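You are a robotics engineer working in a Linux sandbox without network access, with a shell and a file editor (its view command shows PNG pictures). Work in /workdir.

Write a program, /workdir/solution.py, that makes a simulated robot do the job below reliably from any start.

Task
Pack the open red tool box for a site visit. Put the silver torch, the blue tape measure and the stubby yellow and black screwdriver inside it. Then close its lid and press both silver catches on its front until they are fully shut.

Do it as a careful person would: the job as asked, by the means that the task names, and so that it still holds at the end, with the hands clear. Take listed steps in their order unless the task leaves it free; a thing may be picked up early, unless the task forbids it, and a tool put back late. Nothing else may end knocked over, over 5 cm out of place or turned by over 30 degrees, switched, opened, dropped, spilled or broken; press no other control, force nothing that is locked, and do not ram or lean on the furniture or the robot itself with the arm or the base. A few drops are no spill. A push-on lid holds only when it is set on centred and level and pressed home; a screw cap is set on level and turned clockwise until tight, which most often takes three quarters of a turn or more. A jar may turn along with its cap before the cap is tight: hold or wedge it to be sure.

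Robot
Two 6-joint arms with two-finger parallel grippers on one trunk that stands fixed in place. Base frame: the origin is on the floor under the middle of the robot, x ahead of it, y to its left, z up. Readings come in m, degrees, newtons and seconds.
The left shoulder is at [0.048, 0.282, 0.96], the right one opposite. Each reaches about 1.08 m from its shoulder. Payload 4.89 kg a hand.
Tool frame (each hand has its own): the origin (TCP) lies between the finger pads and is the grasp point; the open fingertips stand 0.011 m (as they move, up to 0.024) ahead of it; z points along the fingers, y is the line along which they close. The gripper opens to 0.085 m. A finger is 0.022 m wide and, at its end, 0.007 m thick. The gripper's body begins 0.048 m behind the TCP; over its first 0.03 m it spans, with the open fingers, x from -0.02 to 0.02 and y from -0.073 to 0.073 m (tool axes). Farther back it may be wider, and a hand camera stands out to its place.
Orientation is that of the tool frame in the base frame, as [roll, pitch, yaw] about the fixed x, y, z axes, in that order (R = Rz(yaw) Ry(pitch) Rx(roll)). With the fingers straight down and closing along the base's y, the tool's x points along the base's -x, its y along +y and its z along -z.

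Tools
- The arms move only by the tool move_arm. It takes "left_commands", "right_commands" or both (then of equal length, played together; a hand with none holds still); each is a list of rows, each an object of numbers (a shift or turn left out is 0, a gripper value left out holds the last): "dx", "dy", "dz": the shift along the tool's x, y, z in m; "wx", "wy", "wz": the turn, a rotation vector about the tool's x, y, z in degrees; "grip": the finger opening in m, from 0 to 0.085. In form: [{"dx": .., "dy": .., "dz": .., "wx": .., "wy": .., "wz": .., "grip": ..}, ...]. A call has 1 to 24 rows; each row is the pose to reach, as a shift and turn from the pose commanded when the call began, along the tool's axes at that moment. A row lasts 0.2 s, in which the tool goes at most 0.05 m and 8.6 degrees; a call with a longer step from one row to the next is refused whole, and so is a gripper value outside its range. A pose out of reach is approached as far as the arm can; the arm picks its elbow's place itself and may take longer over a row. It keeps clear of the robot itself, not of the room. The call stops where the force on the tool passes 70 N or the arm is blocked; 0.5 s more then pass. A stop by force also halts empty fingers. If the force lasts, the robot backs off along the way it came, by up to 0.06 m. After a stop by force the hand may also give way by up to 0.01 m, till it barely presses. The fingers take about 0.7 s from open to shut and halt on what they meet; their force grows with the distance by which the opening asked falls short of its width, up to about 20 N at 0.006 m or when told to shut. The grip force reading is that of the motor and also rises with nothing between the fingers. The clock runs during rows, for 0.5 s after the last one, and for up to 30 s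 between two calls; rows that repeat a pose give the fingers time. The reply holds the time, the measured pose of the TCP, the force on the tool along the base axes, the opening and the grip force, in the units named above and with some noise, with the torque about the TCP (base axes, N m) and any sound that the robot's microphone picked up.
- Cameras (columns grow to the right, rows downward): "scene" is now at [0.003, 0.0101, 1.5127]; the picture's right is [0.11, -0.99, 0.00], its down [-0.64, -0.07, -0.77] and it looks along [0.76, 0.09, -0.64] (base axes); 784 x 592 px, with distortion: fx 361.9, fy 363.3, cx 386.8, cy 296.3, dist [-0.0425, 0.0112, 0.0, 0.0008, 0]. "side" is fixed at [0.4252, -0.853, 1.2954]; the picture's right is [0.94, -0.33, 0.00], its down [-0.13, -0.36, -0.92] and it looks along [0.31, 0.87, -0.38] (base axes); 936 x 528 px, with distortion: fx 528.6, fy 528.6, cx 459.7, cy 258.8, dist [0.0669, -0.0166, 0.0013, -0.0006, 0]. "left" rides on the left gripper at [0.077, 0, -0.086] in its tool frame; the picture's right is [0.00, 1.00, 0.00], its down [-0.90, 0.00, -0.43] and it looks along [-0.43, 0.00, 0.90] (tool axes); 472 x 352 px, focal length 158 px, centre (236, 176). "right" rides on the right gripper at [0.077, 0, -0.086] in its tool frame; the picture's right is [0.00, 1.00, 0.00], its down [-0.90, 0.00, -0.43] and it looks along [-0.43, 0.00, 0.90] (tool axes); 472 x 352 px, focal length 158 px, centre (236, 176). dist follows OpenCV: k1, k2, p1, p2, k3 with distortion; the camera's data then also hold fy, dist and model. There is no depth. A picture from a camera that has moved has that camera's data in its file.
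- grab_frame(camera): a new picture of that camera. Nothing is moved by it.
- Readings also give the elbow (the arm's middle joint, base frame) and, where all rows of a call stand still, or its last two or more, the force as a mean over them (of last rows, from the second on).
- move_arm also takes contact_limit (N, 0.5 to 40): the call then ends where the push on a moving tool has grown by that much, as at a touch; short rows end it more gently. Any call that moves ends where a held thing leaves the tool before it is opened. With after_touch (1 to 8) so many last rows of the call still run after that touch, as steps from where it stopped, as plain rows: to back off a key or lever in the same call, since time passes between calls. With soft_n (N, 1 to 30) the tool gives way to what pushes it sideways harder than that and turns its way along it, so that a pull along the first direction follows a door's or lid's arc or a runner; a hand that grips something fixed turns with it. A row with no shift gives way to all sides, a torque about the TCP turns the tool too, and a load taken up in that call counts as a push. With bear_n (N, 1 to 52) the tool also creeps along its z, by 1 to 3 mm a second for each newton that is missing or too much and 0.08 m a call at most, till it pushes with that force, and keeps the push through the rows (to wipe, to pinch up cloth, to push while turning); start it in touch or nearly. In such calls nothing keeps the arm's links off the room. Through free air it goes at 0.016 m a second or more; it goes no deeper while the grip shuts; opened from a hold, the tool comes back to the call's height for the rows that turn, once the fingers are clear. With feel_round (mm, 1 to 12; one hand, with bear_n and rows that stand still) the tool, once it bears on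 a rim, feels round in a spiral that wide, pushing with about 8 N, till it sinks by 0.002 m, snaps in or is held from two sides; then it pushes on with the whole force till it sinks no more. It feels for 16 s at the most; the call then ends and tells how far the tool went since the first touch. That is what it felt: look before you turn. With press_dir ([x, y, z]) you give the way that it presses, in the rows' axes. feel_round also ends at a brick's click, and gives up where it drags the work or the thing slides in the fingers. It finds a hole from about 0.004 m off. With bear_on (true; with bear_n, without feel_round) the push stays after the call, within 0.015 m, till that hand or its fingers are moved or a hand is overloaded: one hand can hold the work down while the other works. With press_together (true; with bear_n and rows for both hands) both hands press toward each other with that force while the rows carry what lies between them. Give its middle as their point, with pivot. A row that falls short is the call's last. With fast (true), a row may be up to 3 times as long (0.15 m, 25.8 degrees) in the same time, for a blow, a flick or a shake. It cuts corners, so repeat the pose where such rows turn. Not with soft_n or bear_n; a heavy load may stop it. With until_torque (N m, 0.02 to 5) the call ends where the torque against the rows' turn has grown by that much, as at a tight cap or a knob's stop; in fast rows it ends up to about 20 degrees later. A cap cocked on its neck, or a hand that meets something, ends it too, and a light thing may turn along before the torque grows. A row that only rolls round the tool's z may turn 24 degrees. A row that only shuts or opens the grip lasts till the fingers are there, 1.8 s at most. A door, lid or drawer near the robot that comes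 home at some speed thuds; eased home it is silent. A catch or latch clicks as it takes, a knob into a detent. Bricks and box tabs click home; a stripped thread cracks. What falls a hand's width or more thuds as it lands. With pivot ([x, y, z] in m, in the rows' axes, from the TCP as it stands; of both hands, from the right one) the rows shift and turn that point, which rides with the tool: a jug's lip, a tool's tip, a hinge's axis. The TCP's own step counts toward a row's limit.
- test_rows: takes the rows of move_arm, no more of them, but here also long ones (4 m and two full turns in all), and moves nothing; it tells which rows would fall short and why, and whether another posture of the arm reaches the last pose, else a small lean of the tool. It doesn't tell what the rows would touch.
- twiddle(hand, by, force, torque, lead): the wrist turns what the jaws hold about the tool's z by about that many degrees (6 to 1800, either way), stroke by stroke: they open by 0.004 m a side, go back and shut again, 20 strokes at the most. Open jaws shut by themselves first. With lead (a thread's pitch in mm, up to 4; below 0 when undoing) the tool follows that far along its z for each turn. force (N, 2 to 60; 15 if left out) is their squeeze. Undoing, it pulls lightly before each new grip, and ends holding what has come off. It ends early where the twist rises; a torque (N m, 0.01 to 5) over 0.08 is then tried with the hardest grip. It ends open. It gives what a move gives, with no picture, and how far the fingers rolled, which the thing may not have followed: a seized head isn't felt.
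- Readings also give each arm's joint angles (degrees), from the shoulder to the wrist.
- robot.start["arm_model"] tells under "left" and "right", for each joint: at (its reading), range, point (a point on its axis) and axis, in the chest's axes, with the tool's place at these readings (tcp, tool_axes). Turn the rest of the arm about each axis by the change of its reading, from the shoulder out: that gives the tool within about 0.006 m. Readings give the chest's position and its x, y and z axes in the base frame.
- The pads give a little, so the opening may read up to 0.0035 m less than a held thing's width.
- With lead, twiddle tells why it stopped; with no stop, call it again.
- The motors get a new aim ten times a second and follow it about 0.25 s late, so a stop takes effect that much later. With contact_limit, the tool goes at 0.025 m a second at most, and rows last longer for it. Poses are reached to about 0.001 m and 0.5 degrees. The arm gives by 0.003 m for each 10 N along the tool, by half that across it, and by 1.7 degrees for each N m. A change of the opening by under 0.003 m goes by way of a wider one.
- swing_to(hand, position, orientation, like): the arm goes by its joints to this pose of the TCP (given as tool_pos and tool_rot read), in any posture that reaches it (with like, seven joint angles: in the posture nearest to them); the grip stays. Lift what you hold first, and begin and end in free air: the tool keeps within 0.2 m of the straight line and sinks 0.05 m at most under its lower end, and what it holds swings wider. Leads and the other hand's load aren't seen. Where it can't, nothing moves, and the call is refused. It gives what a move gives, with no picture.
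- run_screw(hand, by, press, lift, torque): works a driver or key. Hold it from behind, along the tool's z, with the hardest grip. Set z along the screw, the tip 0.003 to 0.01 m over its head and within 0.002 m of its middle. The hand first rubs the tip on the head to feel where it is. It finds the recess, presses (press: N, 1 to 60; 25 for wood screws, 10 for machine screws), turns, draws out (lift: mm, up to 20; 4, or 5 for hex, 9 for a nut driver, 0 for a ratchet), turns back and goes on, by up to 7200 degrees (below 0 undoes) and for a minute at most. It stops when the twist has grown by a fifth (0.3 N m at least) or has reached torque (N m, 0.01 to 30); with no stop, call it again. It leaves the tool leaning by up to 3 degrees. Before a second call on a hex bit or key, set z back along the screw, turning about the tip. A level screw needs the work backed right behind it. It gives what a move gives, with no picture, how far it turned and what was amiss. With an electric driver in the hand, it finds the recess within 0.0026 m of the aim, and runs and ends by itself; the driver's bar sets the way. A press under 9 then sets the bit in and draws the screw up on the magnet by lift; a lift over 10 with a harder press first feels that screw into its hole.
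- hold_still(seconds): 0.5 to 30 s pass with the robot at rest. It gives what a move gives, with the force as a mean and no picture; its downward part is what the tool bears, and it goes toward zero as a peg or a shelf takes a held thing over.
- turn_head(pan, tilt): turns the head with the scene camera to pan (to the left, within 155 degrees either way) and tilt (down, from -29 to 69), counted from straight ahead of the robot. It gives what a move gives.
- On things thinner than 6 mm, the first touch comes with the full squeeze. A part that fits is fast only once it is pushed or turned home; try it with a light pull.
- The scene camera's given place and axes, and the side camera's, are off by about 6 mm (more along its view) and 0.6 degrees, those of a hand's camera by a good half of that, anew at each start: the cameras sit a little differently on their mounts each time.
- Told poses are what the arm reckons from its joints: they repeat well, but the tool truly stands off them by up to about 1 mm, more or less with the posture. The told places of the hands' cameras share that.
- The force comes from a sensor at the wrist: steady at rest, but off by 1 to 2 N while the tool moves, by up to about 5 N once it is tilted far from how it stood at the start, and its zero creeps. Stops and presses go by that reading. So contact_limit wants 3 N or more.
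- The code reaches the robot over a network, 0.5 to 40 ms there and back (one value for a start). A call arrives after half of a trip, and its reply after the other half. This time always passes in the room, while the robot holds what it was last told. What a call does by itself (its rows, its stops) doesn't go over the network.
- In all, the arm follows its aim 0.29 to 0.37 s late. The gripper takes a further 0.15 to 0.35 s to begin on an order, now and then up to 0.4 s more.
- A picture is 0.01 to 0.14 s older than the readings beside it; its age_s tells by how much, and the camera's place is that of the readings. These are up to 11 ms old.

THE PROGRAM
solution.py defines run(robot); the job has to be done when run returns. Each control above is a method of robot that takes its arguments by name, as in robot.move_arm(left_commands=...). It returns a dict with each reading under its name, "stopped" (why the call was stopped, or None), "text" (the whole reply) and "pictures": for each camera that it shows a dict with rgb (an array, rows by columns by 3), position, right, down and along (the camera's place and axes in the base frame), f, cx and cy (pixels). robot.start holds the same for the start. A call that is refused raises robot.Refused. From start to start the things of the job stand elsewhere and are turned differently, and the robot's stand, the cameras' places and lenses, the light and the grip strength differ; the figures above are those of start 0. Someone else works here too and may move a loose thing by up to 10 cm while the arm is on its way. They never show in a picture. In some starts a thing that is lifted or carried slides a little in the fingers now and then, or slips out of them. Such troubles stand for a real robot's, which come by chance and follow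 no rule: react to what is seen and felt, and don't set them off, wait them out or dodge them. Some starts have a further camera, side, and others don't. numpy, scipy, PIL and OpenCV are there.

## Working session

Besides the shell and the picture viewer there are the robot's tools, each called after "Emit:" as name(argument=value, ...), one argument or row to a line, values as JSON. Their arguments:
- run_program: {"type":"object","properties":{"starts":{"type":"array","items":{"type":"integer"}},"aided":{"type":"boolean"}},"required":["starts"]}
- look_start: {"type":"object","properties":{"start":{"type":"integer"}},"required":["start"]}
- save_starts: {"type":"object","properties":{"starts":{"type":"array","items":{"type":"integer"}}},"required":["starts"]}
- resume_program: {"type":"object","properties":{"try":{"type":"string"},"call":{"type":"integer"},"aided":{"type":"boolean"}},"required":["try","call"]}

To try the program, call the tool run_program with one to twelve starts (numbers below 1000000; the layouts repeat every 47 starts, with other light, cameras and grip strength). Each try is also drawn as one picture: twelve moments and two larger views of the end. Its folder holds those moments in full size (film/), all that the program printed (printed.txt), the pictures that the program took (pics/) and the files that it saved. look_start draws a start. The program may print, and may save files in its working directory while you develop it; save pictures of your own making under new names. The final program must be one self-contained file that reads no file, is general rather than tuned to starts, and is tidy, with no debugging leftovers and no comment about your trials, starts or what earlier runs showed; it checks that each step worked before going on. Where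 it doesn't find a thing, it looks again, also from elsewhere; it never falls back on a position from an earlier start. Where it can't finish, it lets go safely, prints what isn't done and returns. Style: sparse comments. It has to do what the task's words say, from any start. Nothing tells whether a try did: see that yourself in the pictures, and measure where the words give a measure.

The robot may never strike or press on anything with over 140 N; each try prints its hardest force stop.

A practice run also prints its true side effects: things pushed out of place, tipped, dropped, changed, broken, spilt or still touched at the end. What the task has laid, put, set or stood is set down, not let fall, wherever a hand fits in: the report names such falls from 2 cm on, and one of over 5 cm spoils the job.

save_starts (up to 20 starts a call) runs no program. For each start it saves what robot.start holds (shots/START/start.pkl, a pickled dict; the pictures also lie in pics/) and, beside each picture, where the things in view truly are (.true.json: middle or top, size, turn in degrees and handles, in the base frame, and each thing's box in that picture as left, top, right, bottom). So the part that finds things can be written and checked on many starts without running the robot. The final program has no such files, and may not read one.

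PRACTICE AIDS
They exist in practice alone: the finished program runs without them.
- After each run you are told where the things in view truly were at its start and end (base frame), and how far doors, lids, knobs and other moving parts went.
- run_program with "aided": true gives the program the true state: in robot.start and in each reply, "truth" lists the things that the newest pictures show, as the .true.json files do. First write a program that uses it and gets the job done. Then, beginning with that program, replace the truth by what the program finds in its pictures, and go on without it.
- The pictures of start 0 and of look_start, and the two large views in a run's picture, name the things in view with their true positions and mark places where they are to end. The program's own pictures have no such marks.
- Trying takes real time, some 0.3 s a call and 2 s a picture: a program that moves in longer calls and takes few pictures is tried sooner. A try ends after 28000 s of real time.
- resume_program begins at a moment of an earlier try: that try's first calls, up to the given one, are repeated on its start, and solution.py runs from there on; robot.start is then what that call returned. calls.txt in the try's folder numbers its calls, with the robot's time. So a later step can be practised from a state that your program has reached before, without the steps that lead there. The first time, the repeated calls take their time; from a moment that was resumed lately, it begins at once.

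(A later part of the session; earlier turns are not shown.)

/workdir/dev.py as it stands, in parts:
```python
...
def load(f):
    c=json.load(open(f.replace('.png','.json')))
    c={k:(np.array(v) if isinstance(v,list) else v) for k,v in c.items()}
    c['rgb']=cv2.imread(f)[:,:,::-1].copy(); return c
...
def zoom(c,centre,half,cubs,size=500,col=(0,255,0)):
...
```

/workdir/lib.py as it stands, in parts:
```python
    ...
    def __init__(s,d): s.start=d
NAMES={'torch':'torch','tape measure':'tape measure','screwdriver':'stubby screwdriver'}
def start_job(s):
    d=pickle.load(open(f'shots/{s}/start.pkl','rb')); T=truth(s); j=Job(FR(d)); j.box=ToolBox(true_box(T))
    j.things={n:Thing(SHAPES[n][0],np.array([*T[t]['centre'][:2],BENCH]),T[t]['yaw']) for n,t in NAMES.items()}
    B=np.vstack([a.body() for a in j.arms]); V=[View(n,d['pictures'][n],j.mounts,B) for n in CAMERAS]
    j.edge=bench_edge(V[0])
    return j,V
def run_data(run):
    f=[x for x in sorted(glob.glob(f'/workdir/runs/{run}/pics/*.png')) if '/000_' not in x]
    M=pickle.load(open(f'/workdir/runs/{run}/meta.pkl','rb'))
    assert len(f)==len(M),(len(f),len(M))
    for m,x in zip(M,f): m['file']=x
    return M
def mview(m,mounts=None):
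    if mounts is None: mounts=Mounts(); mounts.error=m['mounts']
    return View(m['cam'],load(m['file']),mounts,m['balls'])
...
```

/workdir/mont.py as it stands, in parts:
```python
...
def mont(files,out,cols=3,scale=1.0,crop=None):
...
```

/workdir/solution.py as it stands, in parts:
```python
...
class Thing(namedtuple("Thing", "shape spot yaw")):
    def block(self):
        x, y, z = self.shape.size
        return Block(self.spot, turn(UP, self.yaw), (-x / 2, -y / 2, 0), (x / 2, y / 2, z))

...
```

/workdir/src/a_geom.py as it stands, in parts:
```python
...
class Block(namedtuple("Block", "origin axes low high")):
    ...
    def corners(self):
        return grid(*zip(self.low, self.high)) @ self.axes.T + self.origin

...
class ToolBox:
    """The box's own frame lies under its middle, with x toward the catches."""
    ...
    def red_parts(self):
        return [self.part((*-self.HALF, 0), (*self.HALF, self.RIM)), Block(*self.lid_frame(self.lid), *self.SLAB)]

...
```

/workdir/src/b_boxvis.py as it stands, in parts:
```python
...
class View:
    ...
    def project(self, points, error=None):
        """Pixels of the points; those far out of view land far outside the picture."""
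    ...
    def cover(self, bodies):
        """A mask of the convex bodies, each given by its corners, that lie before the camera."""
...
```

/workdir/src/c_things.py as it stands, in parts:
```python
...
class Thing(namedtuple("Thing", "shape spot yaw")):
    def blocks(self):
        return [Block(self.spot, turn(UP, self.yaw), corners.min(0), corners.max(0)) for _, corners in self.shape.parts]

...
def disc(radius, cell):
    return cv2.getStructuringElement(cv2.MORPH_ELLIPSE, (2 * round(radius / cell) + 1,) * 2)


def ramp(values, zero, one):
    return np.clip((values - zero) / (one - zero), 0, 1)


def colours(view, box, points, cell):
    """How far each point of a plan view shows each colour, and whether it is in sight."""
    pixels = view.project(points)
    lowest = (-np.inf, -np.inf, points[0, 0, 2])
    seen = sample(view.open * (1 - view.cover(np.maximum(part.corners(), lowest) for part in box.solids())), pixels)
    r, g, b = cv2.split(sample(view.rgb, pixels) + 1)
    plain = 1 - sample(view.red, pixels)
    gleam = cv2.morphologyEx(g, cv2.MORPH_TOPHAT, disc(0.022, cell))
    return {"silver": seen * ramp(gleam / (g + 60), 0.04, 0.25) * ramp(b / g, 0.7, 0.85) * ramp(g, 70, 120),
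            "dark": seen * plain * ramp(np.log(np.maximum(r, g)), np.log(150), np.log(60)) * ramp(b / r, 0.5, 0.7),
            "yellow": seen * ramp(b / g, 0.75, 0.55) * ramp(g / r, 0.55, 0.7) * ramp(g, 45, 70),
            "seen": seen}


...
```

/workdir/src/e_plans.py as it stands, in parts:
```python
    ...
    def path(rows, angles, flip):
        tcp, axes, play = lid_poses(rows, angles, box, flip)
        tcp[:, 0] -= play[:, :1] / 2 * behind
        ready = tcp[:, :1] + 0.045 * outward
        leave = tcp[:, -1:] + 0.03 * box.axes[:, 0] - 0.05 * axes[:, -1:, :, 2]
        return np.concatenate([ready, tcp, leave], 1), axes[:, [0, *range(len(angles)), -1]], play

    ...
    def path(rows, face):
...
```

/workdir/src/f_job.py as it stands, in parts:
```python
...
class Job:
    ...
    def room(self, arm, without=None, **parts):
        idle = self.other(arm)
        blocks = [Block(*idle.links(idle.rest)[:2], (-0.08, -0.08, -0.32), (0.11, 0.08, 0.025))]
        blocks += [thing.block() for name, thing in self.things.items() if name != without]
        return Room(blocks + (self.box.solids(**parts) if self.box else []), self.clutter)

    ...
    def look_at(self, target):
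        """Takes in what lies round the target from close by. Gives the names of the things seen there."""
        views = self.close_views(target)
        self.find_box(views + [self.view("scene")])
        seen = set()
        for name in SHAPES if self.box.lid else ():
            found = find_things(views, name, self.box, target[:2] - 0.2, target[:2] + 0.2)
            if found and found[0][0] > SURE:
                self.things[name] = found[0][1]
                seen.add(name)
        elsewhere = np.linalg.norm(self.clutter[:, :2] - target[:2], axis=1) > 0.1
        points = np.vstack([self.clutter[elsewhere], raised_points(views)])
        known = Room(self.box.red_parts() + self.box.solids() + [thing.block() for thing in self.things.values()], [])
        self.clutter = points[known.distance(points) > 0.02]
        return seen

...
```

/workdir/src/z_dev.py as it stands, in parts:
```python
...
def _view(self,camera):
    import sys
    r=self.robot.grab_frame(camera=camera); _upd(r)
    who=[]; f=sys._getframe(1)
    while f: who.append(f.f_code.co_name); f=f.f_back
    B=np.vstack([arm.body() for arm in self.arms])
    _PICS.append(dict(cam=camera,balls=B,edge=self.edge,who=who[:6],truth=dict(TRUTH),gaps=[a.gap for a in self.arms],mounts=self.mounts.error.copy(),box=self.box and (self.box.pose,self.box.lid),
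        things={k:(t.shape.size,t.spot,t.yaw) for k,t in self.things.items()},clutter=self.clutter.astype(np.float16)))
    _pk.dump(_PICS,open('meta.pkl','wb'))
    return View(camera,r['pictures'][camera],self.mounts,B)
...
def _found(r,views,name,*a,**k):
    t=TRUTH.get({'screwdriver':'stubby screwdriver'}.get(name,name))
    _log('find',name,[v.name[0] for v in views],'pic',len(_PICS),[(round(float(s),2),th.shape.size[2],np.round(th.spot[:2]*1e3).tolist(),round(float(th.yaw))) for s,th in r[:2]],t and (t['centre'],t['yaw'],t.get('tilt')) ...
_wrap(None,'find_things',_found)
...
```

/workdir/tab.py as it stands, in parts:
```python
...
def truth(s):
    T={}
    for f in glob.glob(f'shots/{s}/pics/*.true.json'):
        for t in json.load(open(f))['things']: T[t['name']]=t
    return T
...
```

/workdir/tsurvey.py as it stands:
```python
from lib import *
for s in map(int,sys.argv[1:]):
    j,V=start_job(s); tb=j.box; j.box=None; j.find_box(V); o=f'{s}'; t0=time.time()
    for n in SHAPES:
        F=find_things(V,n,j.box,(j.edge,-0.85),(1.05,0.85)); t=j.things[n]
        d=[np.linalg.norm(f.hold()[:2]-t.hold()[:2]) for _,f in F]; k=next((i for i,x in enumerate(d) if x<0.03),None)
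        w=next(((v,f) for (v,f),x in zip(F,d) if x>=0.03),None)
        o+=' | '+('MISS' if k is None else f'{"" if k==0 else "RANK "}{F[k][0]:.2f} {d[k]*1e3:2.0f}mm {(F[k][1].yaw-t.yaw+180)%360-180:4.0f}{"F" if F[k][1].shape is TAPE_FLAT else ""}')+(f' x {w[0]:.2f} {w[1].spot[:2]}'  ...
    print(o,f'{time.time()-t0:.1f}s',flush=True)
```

```bash
cd /workdir; export OMP_NUM_THREADS=1
sed -i 's/np.log(150), np.log(60))/math.log(150), math.log(60))/' src/c_things.py
python3 - <<'E'
import re
p='src/f_job.py'; s=open(p).read()
s=s.replace("blocks += [thing.block() for name, thing in self.things.items() if name != without]","blocks += [block for name, thing in self.things.items() if name != without for block in thing.blocks()]")
s=s.replace("[thing.block() for thing in self.things.values()]","[b for thing in self.things.values() for b in thing.blocks()]")
open(p,'w').write(s)
p='src/z_dev.py'; s=open(p).read()
s=s.replace("t.shape.size,","t.shape.height,").replace("th.shape.size[2]","th.shape.height")
open(p,'w').write(s)
E
(python3 tsurvey.py $(seq 0 16) > /tmp/a.txt 2>&1 &  python3 tsurvey.py $(seq 17 33) > /tmp/b.txt 2>&1; wait); cat /tmp/a.txt /tmp/b.txt; cat mont.py dev.py; cat tab.py | head -20
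```

```text
0 | 0.38 24mm    5 x 0.31 [0.98 0.21] | 0.48  2mm  179 x 0.45 [0.87 0.65] | 0.39  7mm   -2 x 0.15 [ 0.77 -0.71] 1.3s
1 | 0.39  5mm   -2 x 0.30 [ 0.59 -0.85] | 0.40 13mm  -79F x 0.31 [1.03 0.03] | 0.42  3mm  -12 1.4s
2 | 0.49  3mm   -1 x 0.29 [ 1.06 -0.32] | 0.52  3mm    0 x 0.50 [ 0.67 -0.81] | 0.40  2mm   -2 x 0.14 [ 0.72 -0.61] 1.4s
3 | 0.50  7mm   -1 x 0.33 [ 0.71 -0.21] | 0.53 19mm -170F x 0.45 [0.88 0.7 ] | 0.35  7mm  176 1.4s
4 | RANK 0.33  5mm    5 x 0.36 [1.02 0.33] | 0.56  6mm  174 x 0.42 [0.92 0.7 ] | 0.37  5mm    1 x 0.00 [0.89 0.83] 1.4s
5 | RANK 0.49 16mm    1 x 0.57 [1.03 0.42] | 0.49  3mm -155F x 0.46 [ 0.72 -0.82] | 0.43  2mm   -1 x 0.09 [0.78 0.49] 1.3s
6 | 0.39 13mm   -6 x 0.27 [ 0.86 -0.34] | 0.60  6mm -102F x 0.46 [ 0.67 -0.81] | 0.42  1mm   -1 x 0.11 [ 0.77 -0.62] 1.4s
7 | 0.53  6mm   -2 x 0.42 [ 0.75 -0.25] | 0.49  2mm   78F x 0.45 [0.89 0.7 ] | 0.38  1mm   -2 x 0.17 [0.89 0.79] 1.4s
8 | 0.51  2mm    2 x 0.36 [0.97 0.42] | 0.52  3mm   82F x 0.45 [ 0.67 -0.81] | 0.38  1mm   -3 x 0.18 [ 0.56 -0.04] 1.2s
9 | 0.47 15mm -170 x 0.40 [ 0.77 -0.13] | 0.66  4mm   51F x 0.49 [ 0.68 -0.81] | 0.41  2mm    2 x 0.16 [ 0.72 -0.61] 1.4s
10 | MISS x 0.36 [ 0.95 -0.07] | 0.50  8mm   64F x 0.43 [0.87 0.7 ] | 0.40  7mm    3 x 0.14 [0.57 0.08] 1.3s
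11 | 0.55 12mm    1 x 0.52 [1.02 0.32] | 0.60  6mm  118F x 0.34 [0.95 0.33] | 0.54  4mm   -3 1.3s
12 | RANK 0.47  8mm    2 x 0.48 [ 1.01 -0.19] | RANK 0.56  3mm  -25 x 0.60 [ 0.92 -0.1 ] | 0.38  0mm    4 x 0.24 [0.94 0.82] 1.4s
13 | 0.34 11mm    2 x 0.33 [0.97 0.33] | 0.61 11mm   -2 x 0.41 [0.9  0.34] | MISS x 0.20 [0.87 0.82] 1.3s
14 | 0.48  7mm    1 x 0.34 [0.89 0.77] | 0.64  4mm  180 x 0.61 [0.88 0.7 ] | 0.55  7mm   -2 x 0.21 [ 0.77 -0.64] 1.4s
15 | RANK 0.49 23mm   -0 x 0.62 [0.85 0.49] | RANK 0.46  4mm -157F x 0.47 [ 0.68 -0.82] | 0.31  9mm -165 x 0.14 [ 0.73 -0.61] 1.4s
16 | RANK 0.40  8mm    8 x 0.52 [1.02 0.34] | 0.57 14mm    3 x 0.41 [ 0.72 -0.85] | 0.32  9mm    2 x 0.00 [0.89 0.83] 1.4s
17 | RANK 0.35  6mm    2 x 0.39 [0.97 0.39] | RANK 0.43 17mm  118 x 0.43 [ 0.67 -0.82] | 0.39  1mm   -4 x 0.16 [0.55 0.17] 1.4s
18 | MISS x 0.66 [ 0.94 -0.06] | 0.44 28mm  -29 x 0.33 [0.83 0.83] | 0.33 12mm   -1 x 0.00 [0.84 0.77] 1.3s
19 | MISS x 0.38 [ 0.81 -0.48] | 0.49  2mm  -52 x 0.45 [0.83 0.65] | 0.46  5mm    2 x 0.15 [ 0.72 -0.72] 1.4s
20 | RANK 0.33  8mm   -7 x 0.45 [0.97 0.37] | 0.50 11mm  176F x 0.41 [ 0.67 -0.86] | 0.39  4mm   -1 1.3s
21 | 0.58  5mm -172 | 0.53  5mm  163F x 0.43 [ 0.67 -0.81] | 0.32  5mm   -0 x 0.19 [ 0.72 -0.59] 1.5s
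22 | 0.52 23mm    2 x 0.29 [0.85 0.77] | RANK 0.41  1mm   52F x 0.56 [0.83 0.7 ] | 0.41  4mm  173 x 0.22 [0.5  0.71] 1.3s
23 | MISS x 0.42 [ 0.56 -0.67] | 0.44 13mm  146F x 0.43 [1.05 0.56] | 0.45  1mm   -1 x 0.22 [0.5  0.66] 1.3s
24 | 0.47 20mm   -1 x 0.35 [0.97 0.35] | 0.54  6mm   56F x 0.45 [0.88 0.71] | 0.37  5mm  -20 x 0.23 [1.02 0.25] 1.3s
25 | RANK 0.44 16mm    2 x 0.45 [0.97 0.34] | 0.54  7mm   70F x 0.33 [0.72 0.69] | 0.31 13mm   -3 x 0.16 [ 0.57 -0.2 ] 1.3s
26 | MISS x 0.59 [1.01 0.12] | 0.47  3mm   36F x 0.44 [ 0.72 -0.81] | 0.46  5mm   -0 1.4s
27 | 0.49  3mm   -2 x 0.36 [1.01 0.19] | 0.49  3mm  180 x 0.43 [0.93 0.7 ] | 0.35  3mm    0 x 0.14 [ 0.61 -0.07] 1.4s
28 | 0.47 23mm    1 x 0.33 [0.92 0.23] | 0.60  4mm    5 x 0.46 [ 0.63 -0.81] | 0.47  3mm    1 1.4s
29 | 0.49  5mm    0 x 0.37 [0.94 0.77] | 0.52  1mm -123F x 0.48 [1.01 0.02] | 0.36  4mm    2 1.4s
30 | MISS x 0.48 [ 0.95 -0.15] | 0.60  2mm -176 x 0.48 [0.88 0.71] | 0.44  3mm    1 1.5s
31 | RANK 0.36  9mm   -3 x 0.42 [ 0.64 -0.9 ] | 0.32  7mm -130F x 0.25 [ 0.95 -0.14] | 0.31 16mm  149 x 0.18 [ 0.99 -0.17] 1.4s
32 | 0.48 13mm -178 x 0.37 [ 0.91 -0.24] | 0.55 12mm  174F x 0.46 [0.92 0.65] | 0.37  3mm   -1 x 0.25 [0.9  0.86] 1.3s
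33 | MISS x 0.31 [ 1.05 -0.32] | RANK 0.43  8mm  120F x 0.46 [ 0.67 -0.81] | 0.43  6mm   -2 x 0.12 [ 0.76 -0.62] 1.3s
import cv2,sys,numpy as np,os
def mont(files,out,cols=3,scale=1.0,crop=None):
    ims=[]
    for f in files:
        im=cv2.imread(f) if isinstance(f,str) else f
        if crop: im=im[crop[1]:crop[3],crop[0]:crop[2]]
        im=cv2.resize(im,None,fx=scale,fy=scale,interpolation=cv2.INTER_CUBIC if scale>1 else cv2.INTER_AREA)
        if isinstance(f,str): cv2.putText(im,os.path.basename(f)[:-4],(5,16),0,0.5,(0,255,0),1)
        ims.append(im)
    h=max(i.shape[0] for i in ims); w=max(i.shape[1] for i in ims)
    ims=[cv2.copyMakeBorder(i,0,h-i.shape[0],0,w-i.shape[1],0) for i in ims]
    while len(ims)%cols: ims.append(ims[0]*0)
    cv2.imwrite(out,np.vstack([np.hstack(ims[i:i+cols]) for i in range(0,len(ims),cols)]),[1,92])
if __name__=='__main__':
    mont(sys.argv[3:],'v/a.jpg',int(sys.argv[1]),float(sys.argv[2]))
import json,cv2,numpy as np,math,itertools
from scipy.spatial.transform import Rotation as Rot
from mont import mont
def load(f):
    c=json.load(open(f.replace('.png','.json')))
    c={k:(np.array(v) if isinstance(v,list) else v) for k,v in c.items()}
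    c['rgb']=cv2.imread(f)[:,:,::-1].copy(); return c
def proj(c,P):
    d=np.asarray(P)-c['position']; z=d@c['along']; x=d@c['right']/z; y=d@c['down']/z
    if 'dist' in c:
        k1,k2,p1,p2,k3=c['dist']; r=x*x+y*y; g=1+r*(k1+r*(k2+r*k3))
        x,y=x*g+2*p1*x*y+p2*(r+2*x*x),y*g+p1*(r+2*y*y)+2*p2*x*y
    return np.stack([c['cx']+c['f']*x,c['cy']+c.get('fy',c['f'])*y],-1)
def turn(axis,deg): return Rot.from_rotvec(np.array(axis,float)*math.radians(deg)).as_matrix()
def cub(lo,hi): return np.array(list(itertools.product(*zip(lo,hi))),float)
E=[(i,j) for i in range(8) for j in range(i) if bin(i^j).count('1')==1]
def zoom(c,centre,half,cubs,size=500,col=(0,255,0)):
    u,v=proj(c,centre); h=half*c['f']/((centre-c['position'])@c['along']); s=size/2/h
    M=np.array([[s,0,size/2-u*s],[0,s,size/2-v*s]])
    o=cv2.warpAffine(c['rgb'][:,:,::-1],M,(size,size),flags=cv2.INTER_CUBIC)
    for C in cubs:
        for i,j in E:
            L=np.linspace(C[i],C[j],20); L=L[(L-c['position'])@c['along']>0.02]
            if len(L)>1: cv2.polylines(o,[(proj(c,L)@M[:,:2].T+M[:,2]).round().astype(np.int32)],False,col,1)
    return o
import pickle,json,glob,sys,os
import numpy as np
def truth(s):
    T={}
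    for f in glob.glob(f'shots/{s}/pics/*.true.json'):
        for t in json.load(open(f))['things']: T[t['name']]=t
    return T
if __name__=='__main__':
  for s in sorted(int(x) for x in os.listdir('shots')):
    d=pickle.load(open(f'shots/{s}/start.pkl','rb'))
    T=truth(s)
    print(s,list(d['pictures']),d['chest position'],d['head pan, tilt'],d['left_tool_pos'],d['right_tool_pos'],d['pictures']['scene']['rgb'].shape,d['pictures']['scene']['f'],d['pictures']['left']['rgb'].shape,d['pictures']['left']['f'])
    for n,t in sorted(T.items()):
        print('   ',n,t['centre'],t.get('size',''),t.get('yaw',''),t.get('tilt',''),t.get('foot_top_z',''),t.get('pivot',''),t.get('now',''),t.get('handles',''))
```

```bash
cd /workdir; export OMP_NUM_THREADS=1
cat > tcrop.py <<'E'
from lib import *
from dev import zoom
name=sys.argv[1]; ims=[]
for run in sys.argv[2:]:
    M=run_data(run); last=None
    for m in M:
        t=m['truth'].get(NAMES[name])
        if not t or m['cam']=='scene': continue
        c=load(m['file']); P=np.array(t['centre']); d=np.linalg.norm(P-c['position'])
        v=mview(m); px=v.project(P)
        if d>0.42 or (px<20).any() or (px>v.size-20).any() or v.open[int(px[1]),int(px[0])]<1: continue
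        if last is not None and np.linalg.norm(last-c['position'])<0.09: continue
        last=c['position']
        o=zoom(c,P,0.1 if name=='torch' else 0.065,[],200); cv2.putText(o,f'{run[-2:]} {os.path.basename(m["file"])[:3]} {d:.2f}',(2,12),0,0.4,(0,255,0),1); ims.append(o)
print(len(ims)); mont(ims[:32],'v/a.jpg',8)
E
python3 tcrop.py torch 007_start1 007_start5 007_start13 007_start15; cp v/a.jpg v/b.jpg;  python3 tcrop.py "tape measure" 007_start1 007_start5 007_start13 007_start15
```

```text
38
42
```

View /workdir/v/b.jpg

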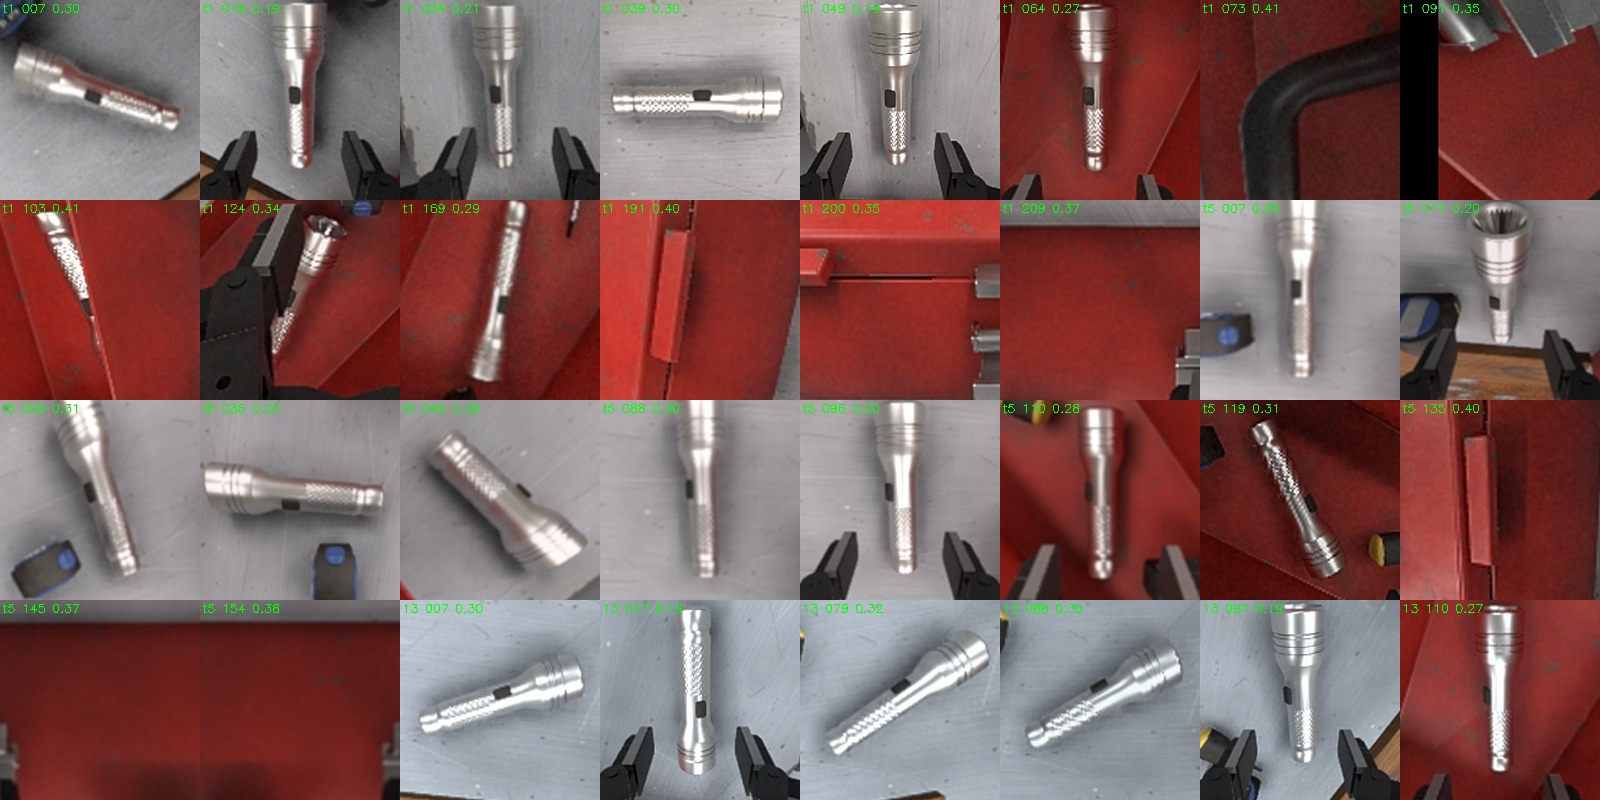

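View /workdir/v/a.jpg

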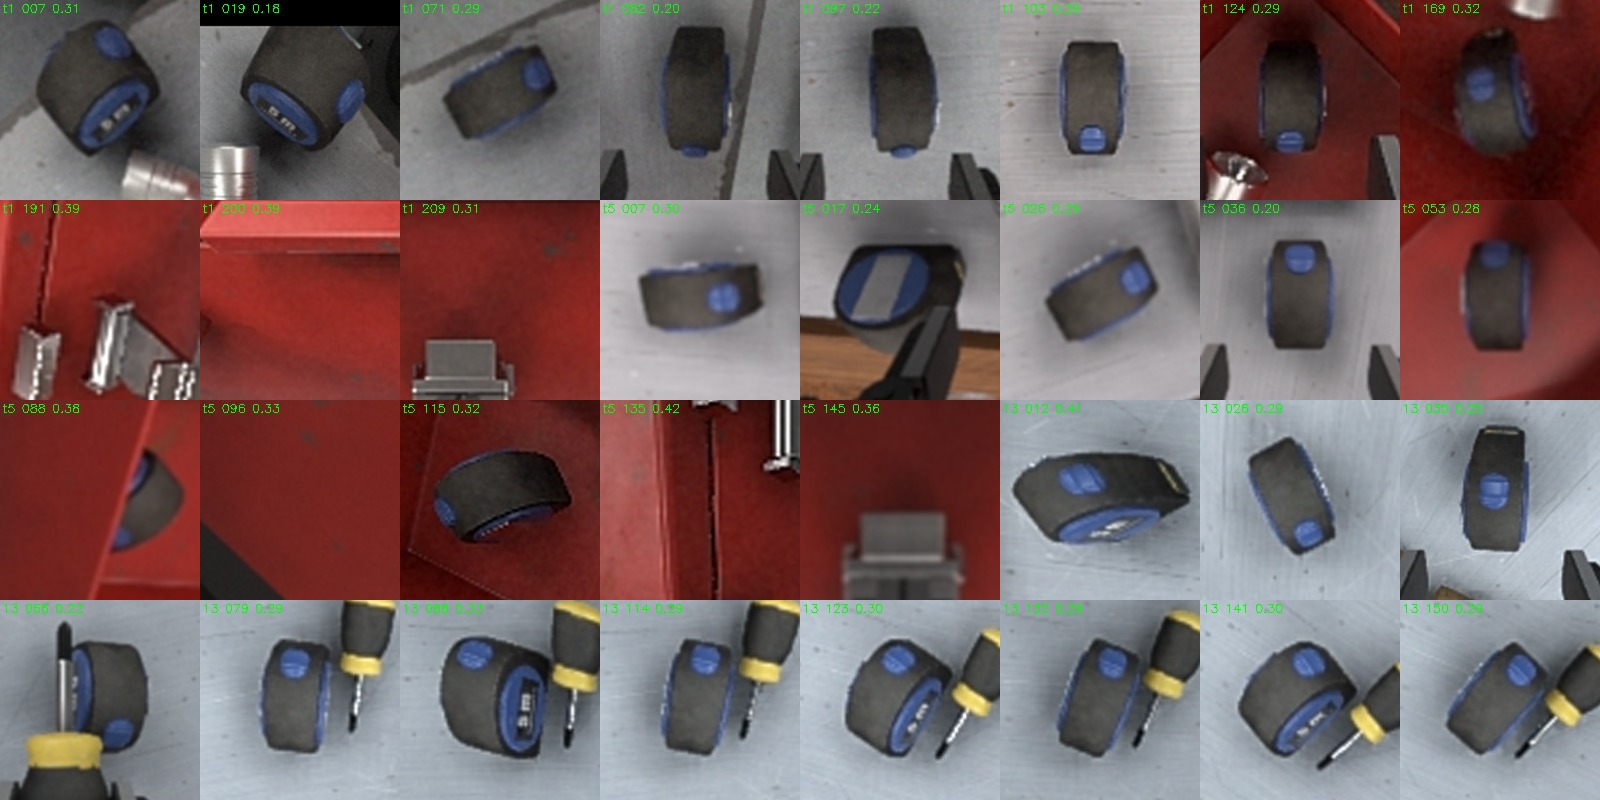

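```bash
cd /workdir; export OMP_NUM_THREADS=1
cat > tcrop2.py <<'E'
from lib import *
from dev import zoom
name=sys.argv[1]; ims=[]
for s in map(int,sys.argv[2:]):
    T=truth(s); P=np.array(T[NAMES[name]]['centre'])
    for cam in ('scene','right' if name!='screwdriver' else 'left'):
        c=load(f'shots/{s}/pics/000_{cam}.png')
        o=zoom(c,P,0.16,[],200); cv2.putText(o,f'{s} {cam}',(2,12),0,0.4,(0,255,0),1); ims.append(o)
mont(ims,'v/a.jpg',8)
E
python3 tcrop2.py torch 10 18 19 23 26 30 33 4 13 17 20 31 0 15 22 28
```

```text
(no output)
```

View /workdir/v/a.jpg

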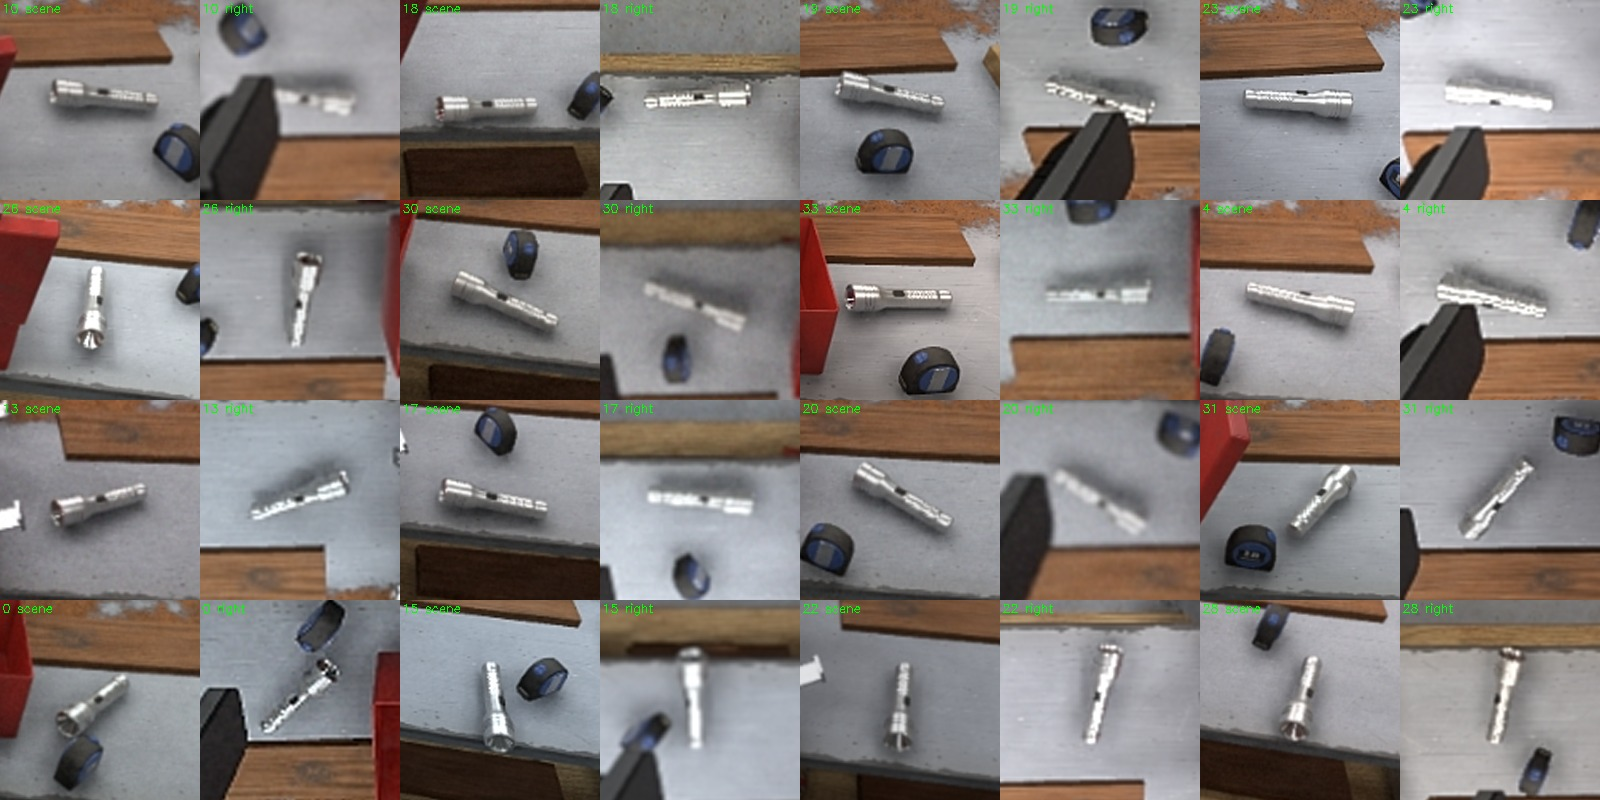

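```bash
cd /workdir; export OMP_NUM_THREADS=1
cat > tfeat.py <<'E'
from lib import *
def blur(a,s): return cv2.GaussianBlur(a,(0,0),s)
def feats(v,box):
    r,g,b=cv2.split(blur(v.rgb,0.6)+1)
    grey=ramp(b/g,0.7,0.85)*ramp(g/r,0.7,0.85)*ramp(r/b,0.6,0.75)*ramp(g,60,90)*v.open
    out=1-v.cover([box.red_parts()[0].corners()])
    w=grey*out
    level=cv2.blur(w*g,(61,61))/(cv2.blur(w,(61,61))+1e-3)
    level=np.where(out>0,level,60)
    shine=grey*ramp(g/(level+1),1.1,1.3)
    lg=np.log(g)
    rough=np.abs(lg-blur(lg*grey,2)/(blur(grey,2)+1e-3))*grey
    busy=ramp(blur(rough,1.5),0.02,0.07)
    sil=busy*blur(cv2.dilate(shine,disc(5,1)),1)
    return shine,busy,np.maximum(sil,shine*(1-out))
ims=[]
for s,k in ((10,0),(18,2),(26,0)):
    j,V=start_job(s); v=V[k]; F=feats(v,j.box); c=v.project(j.things['torch'].spot).astype(int)
    x=max(0,min(c[0]-200,v.size[0]-400)); y=max(0,c[1]-140)
    ims+=[v.rgb[y:y+240,x:x+400,::-1].astype(np.uint8)]+[cv2.cvtColor((f[y:y+240,x:x+400]*255).astype(np.uint8),8) for f in F]
for run,n in (('007_start1','007'),('007_start5','088')):
    m=[m for m in run_data(run) if os.path.basename(m['file'])[:3]==n][0]; v=mview(m); F=feats(v,ToolBox(*m['box']))
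    ims+=[v.rgb[:240,36:436,::-1].astype(np.uint8)]+[cv2.cvtColor((f[:240,36:436]*255).astype(np.uint8),8) for f in F]
mont(ims,'v/a.jpg',4)
E
python3 tfeat.py
```

```text
(no output)
```

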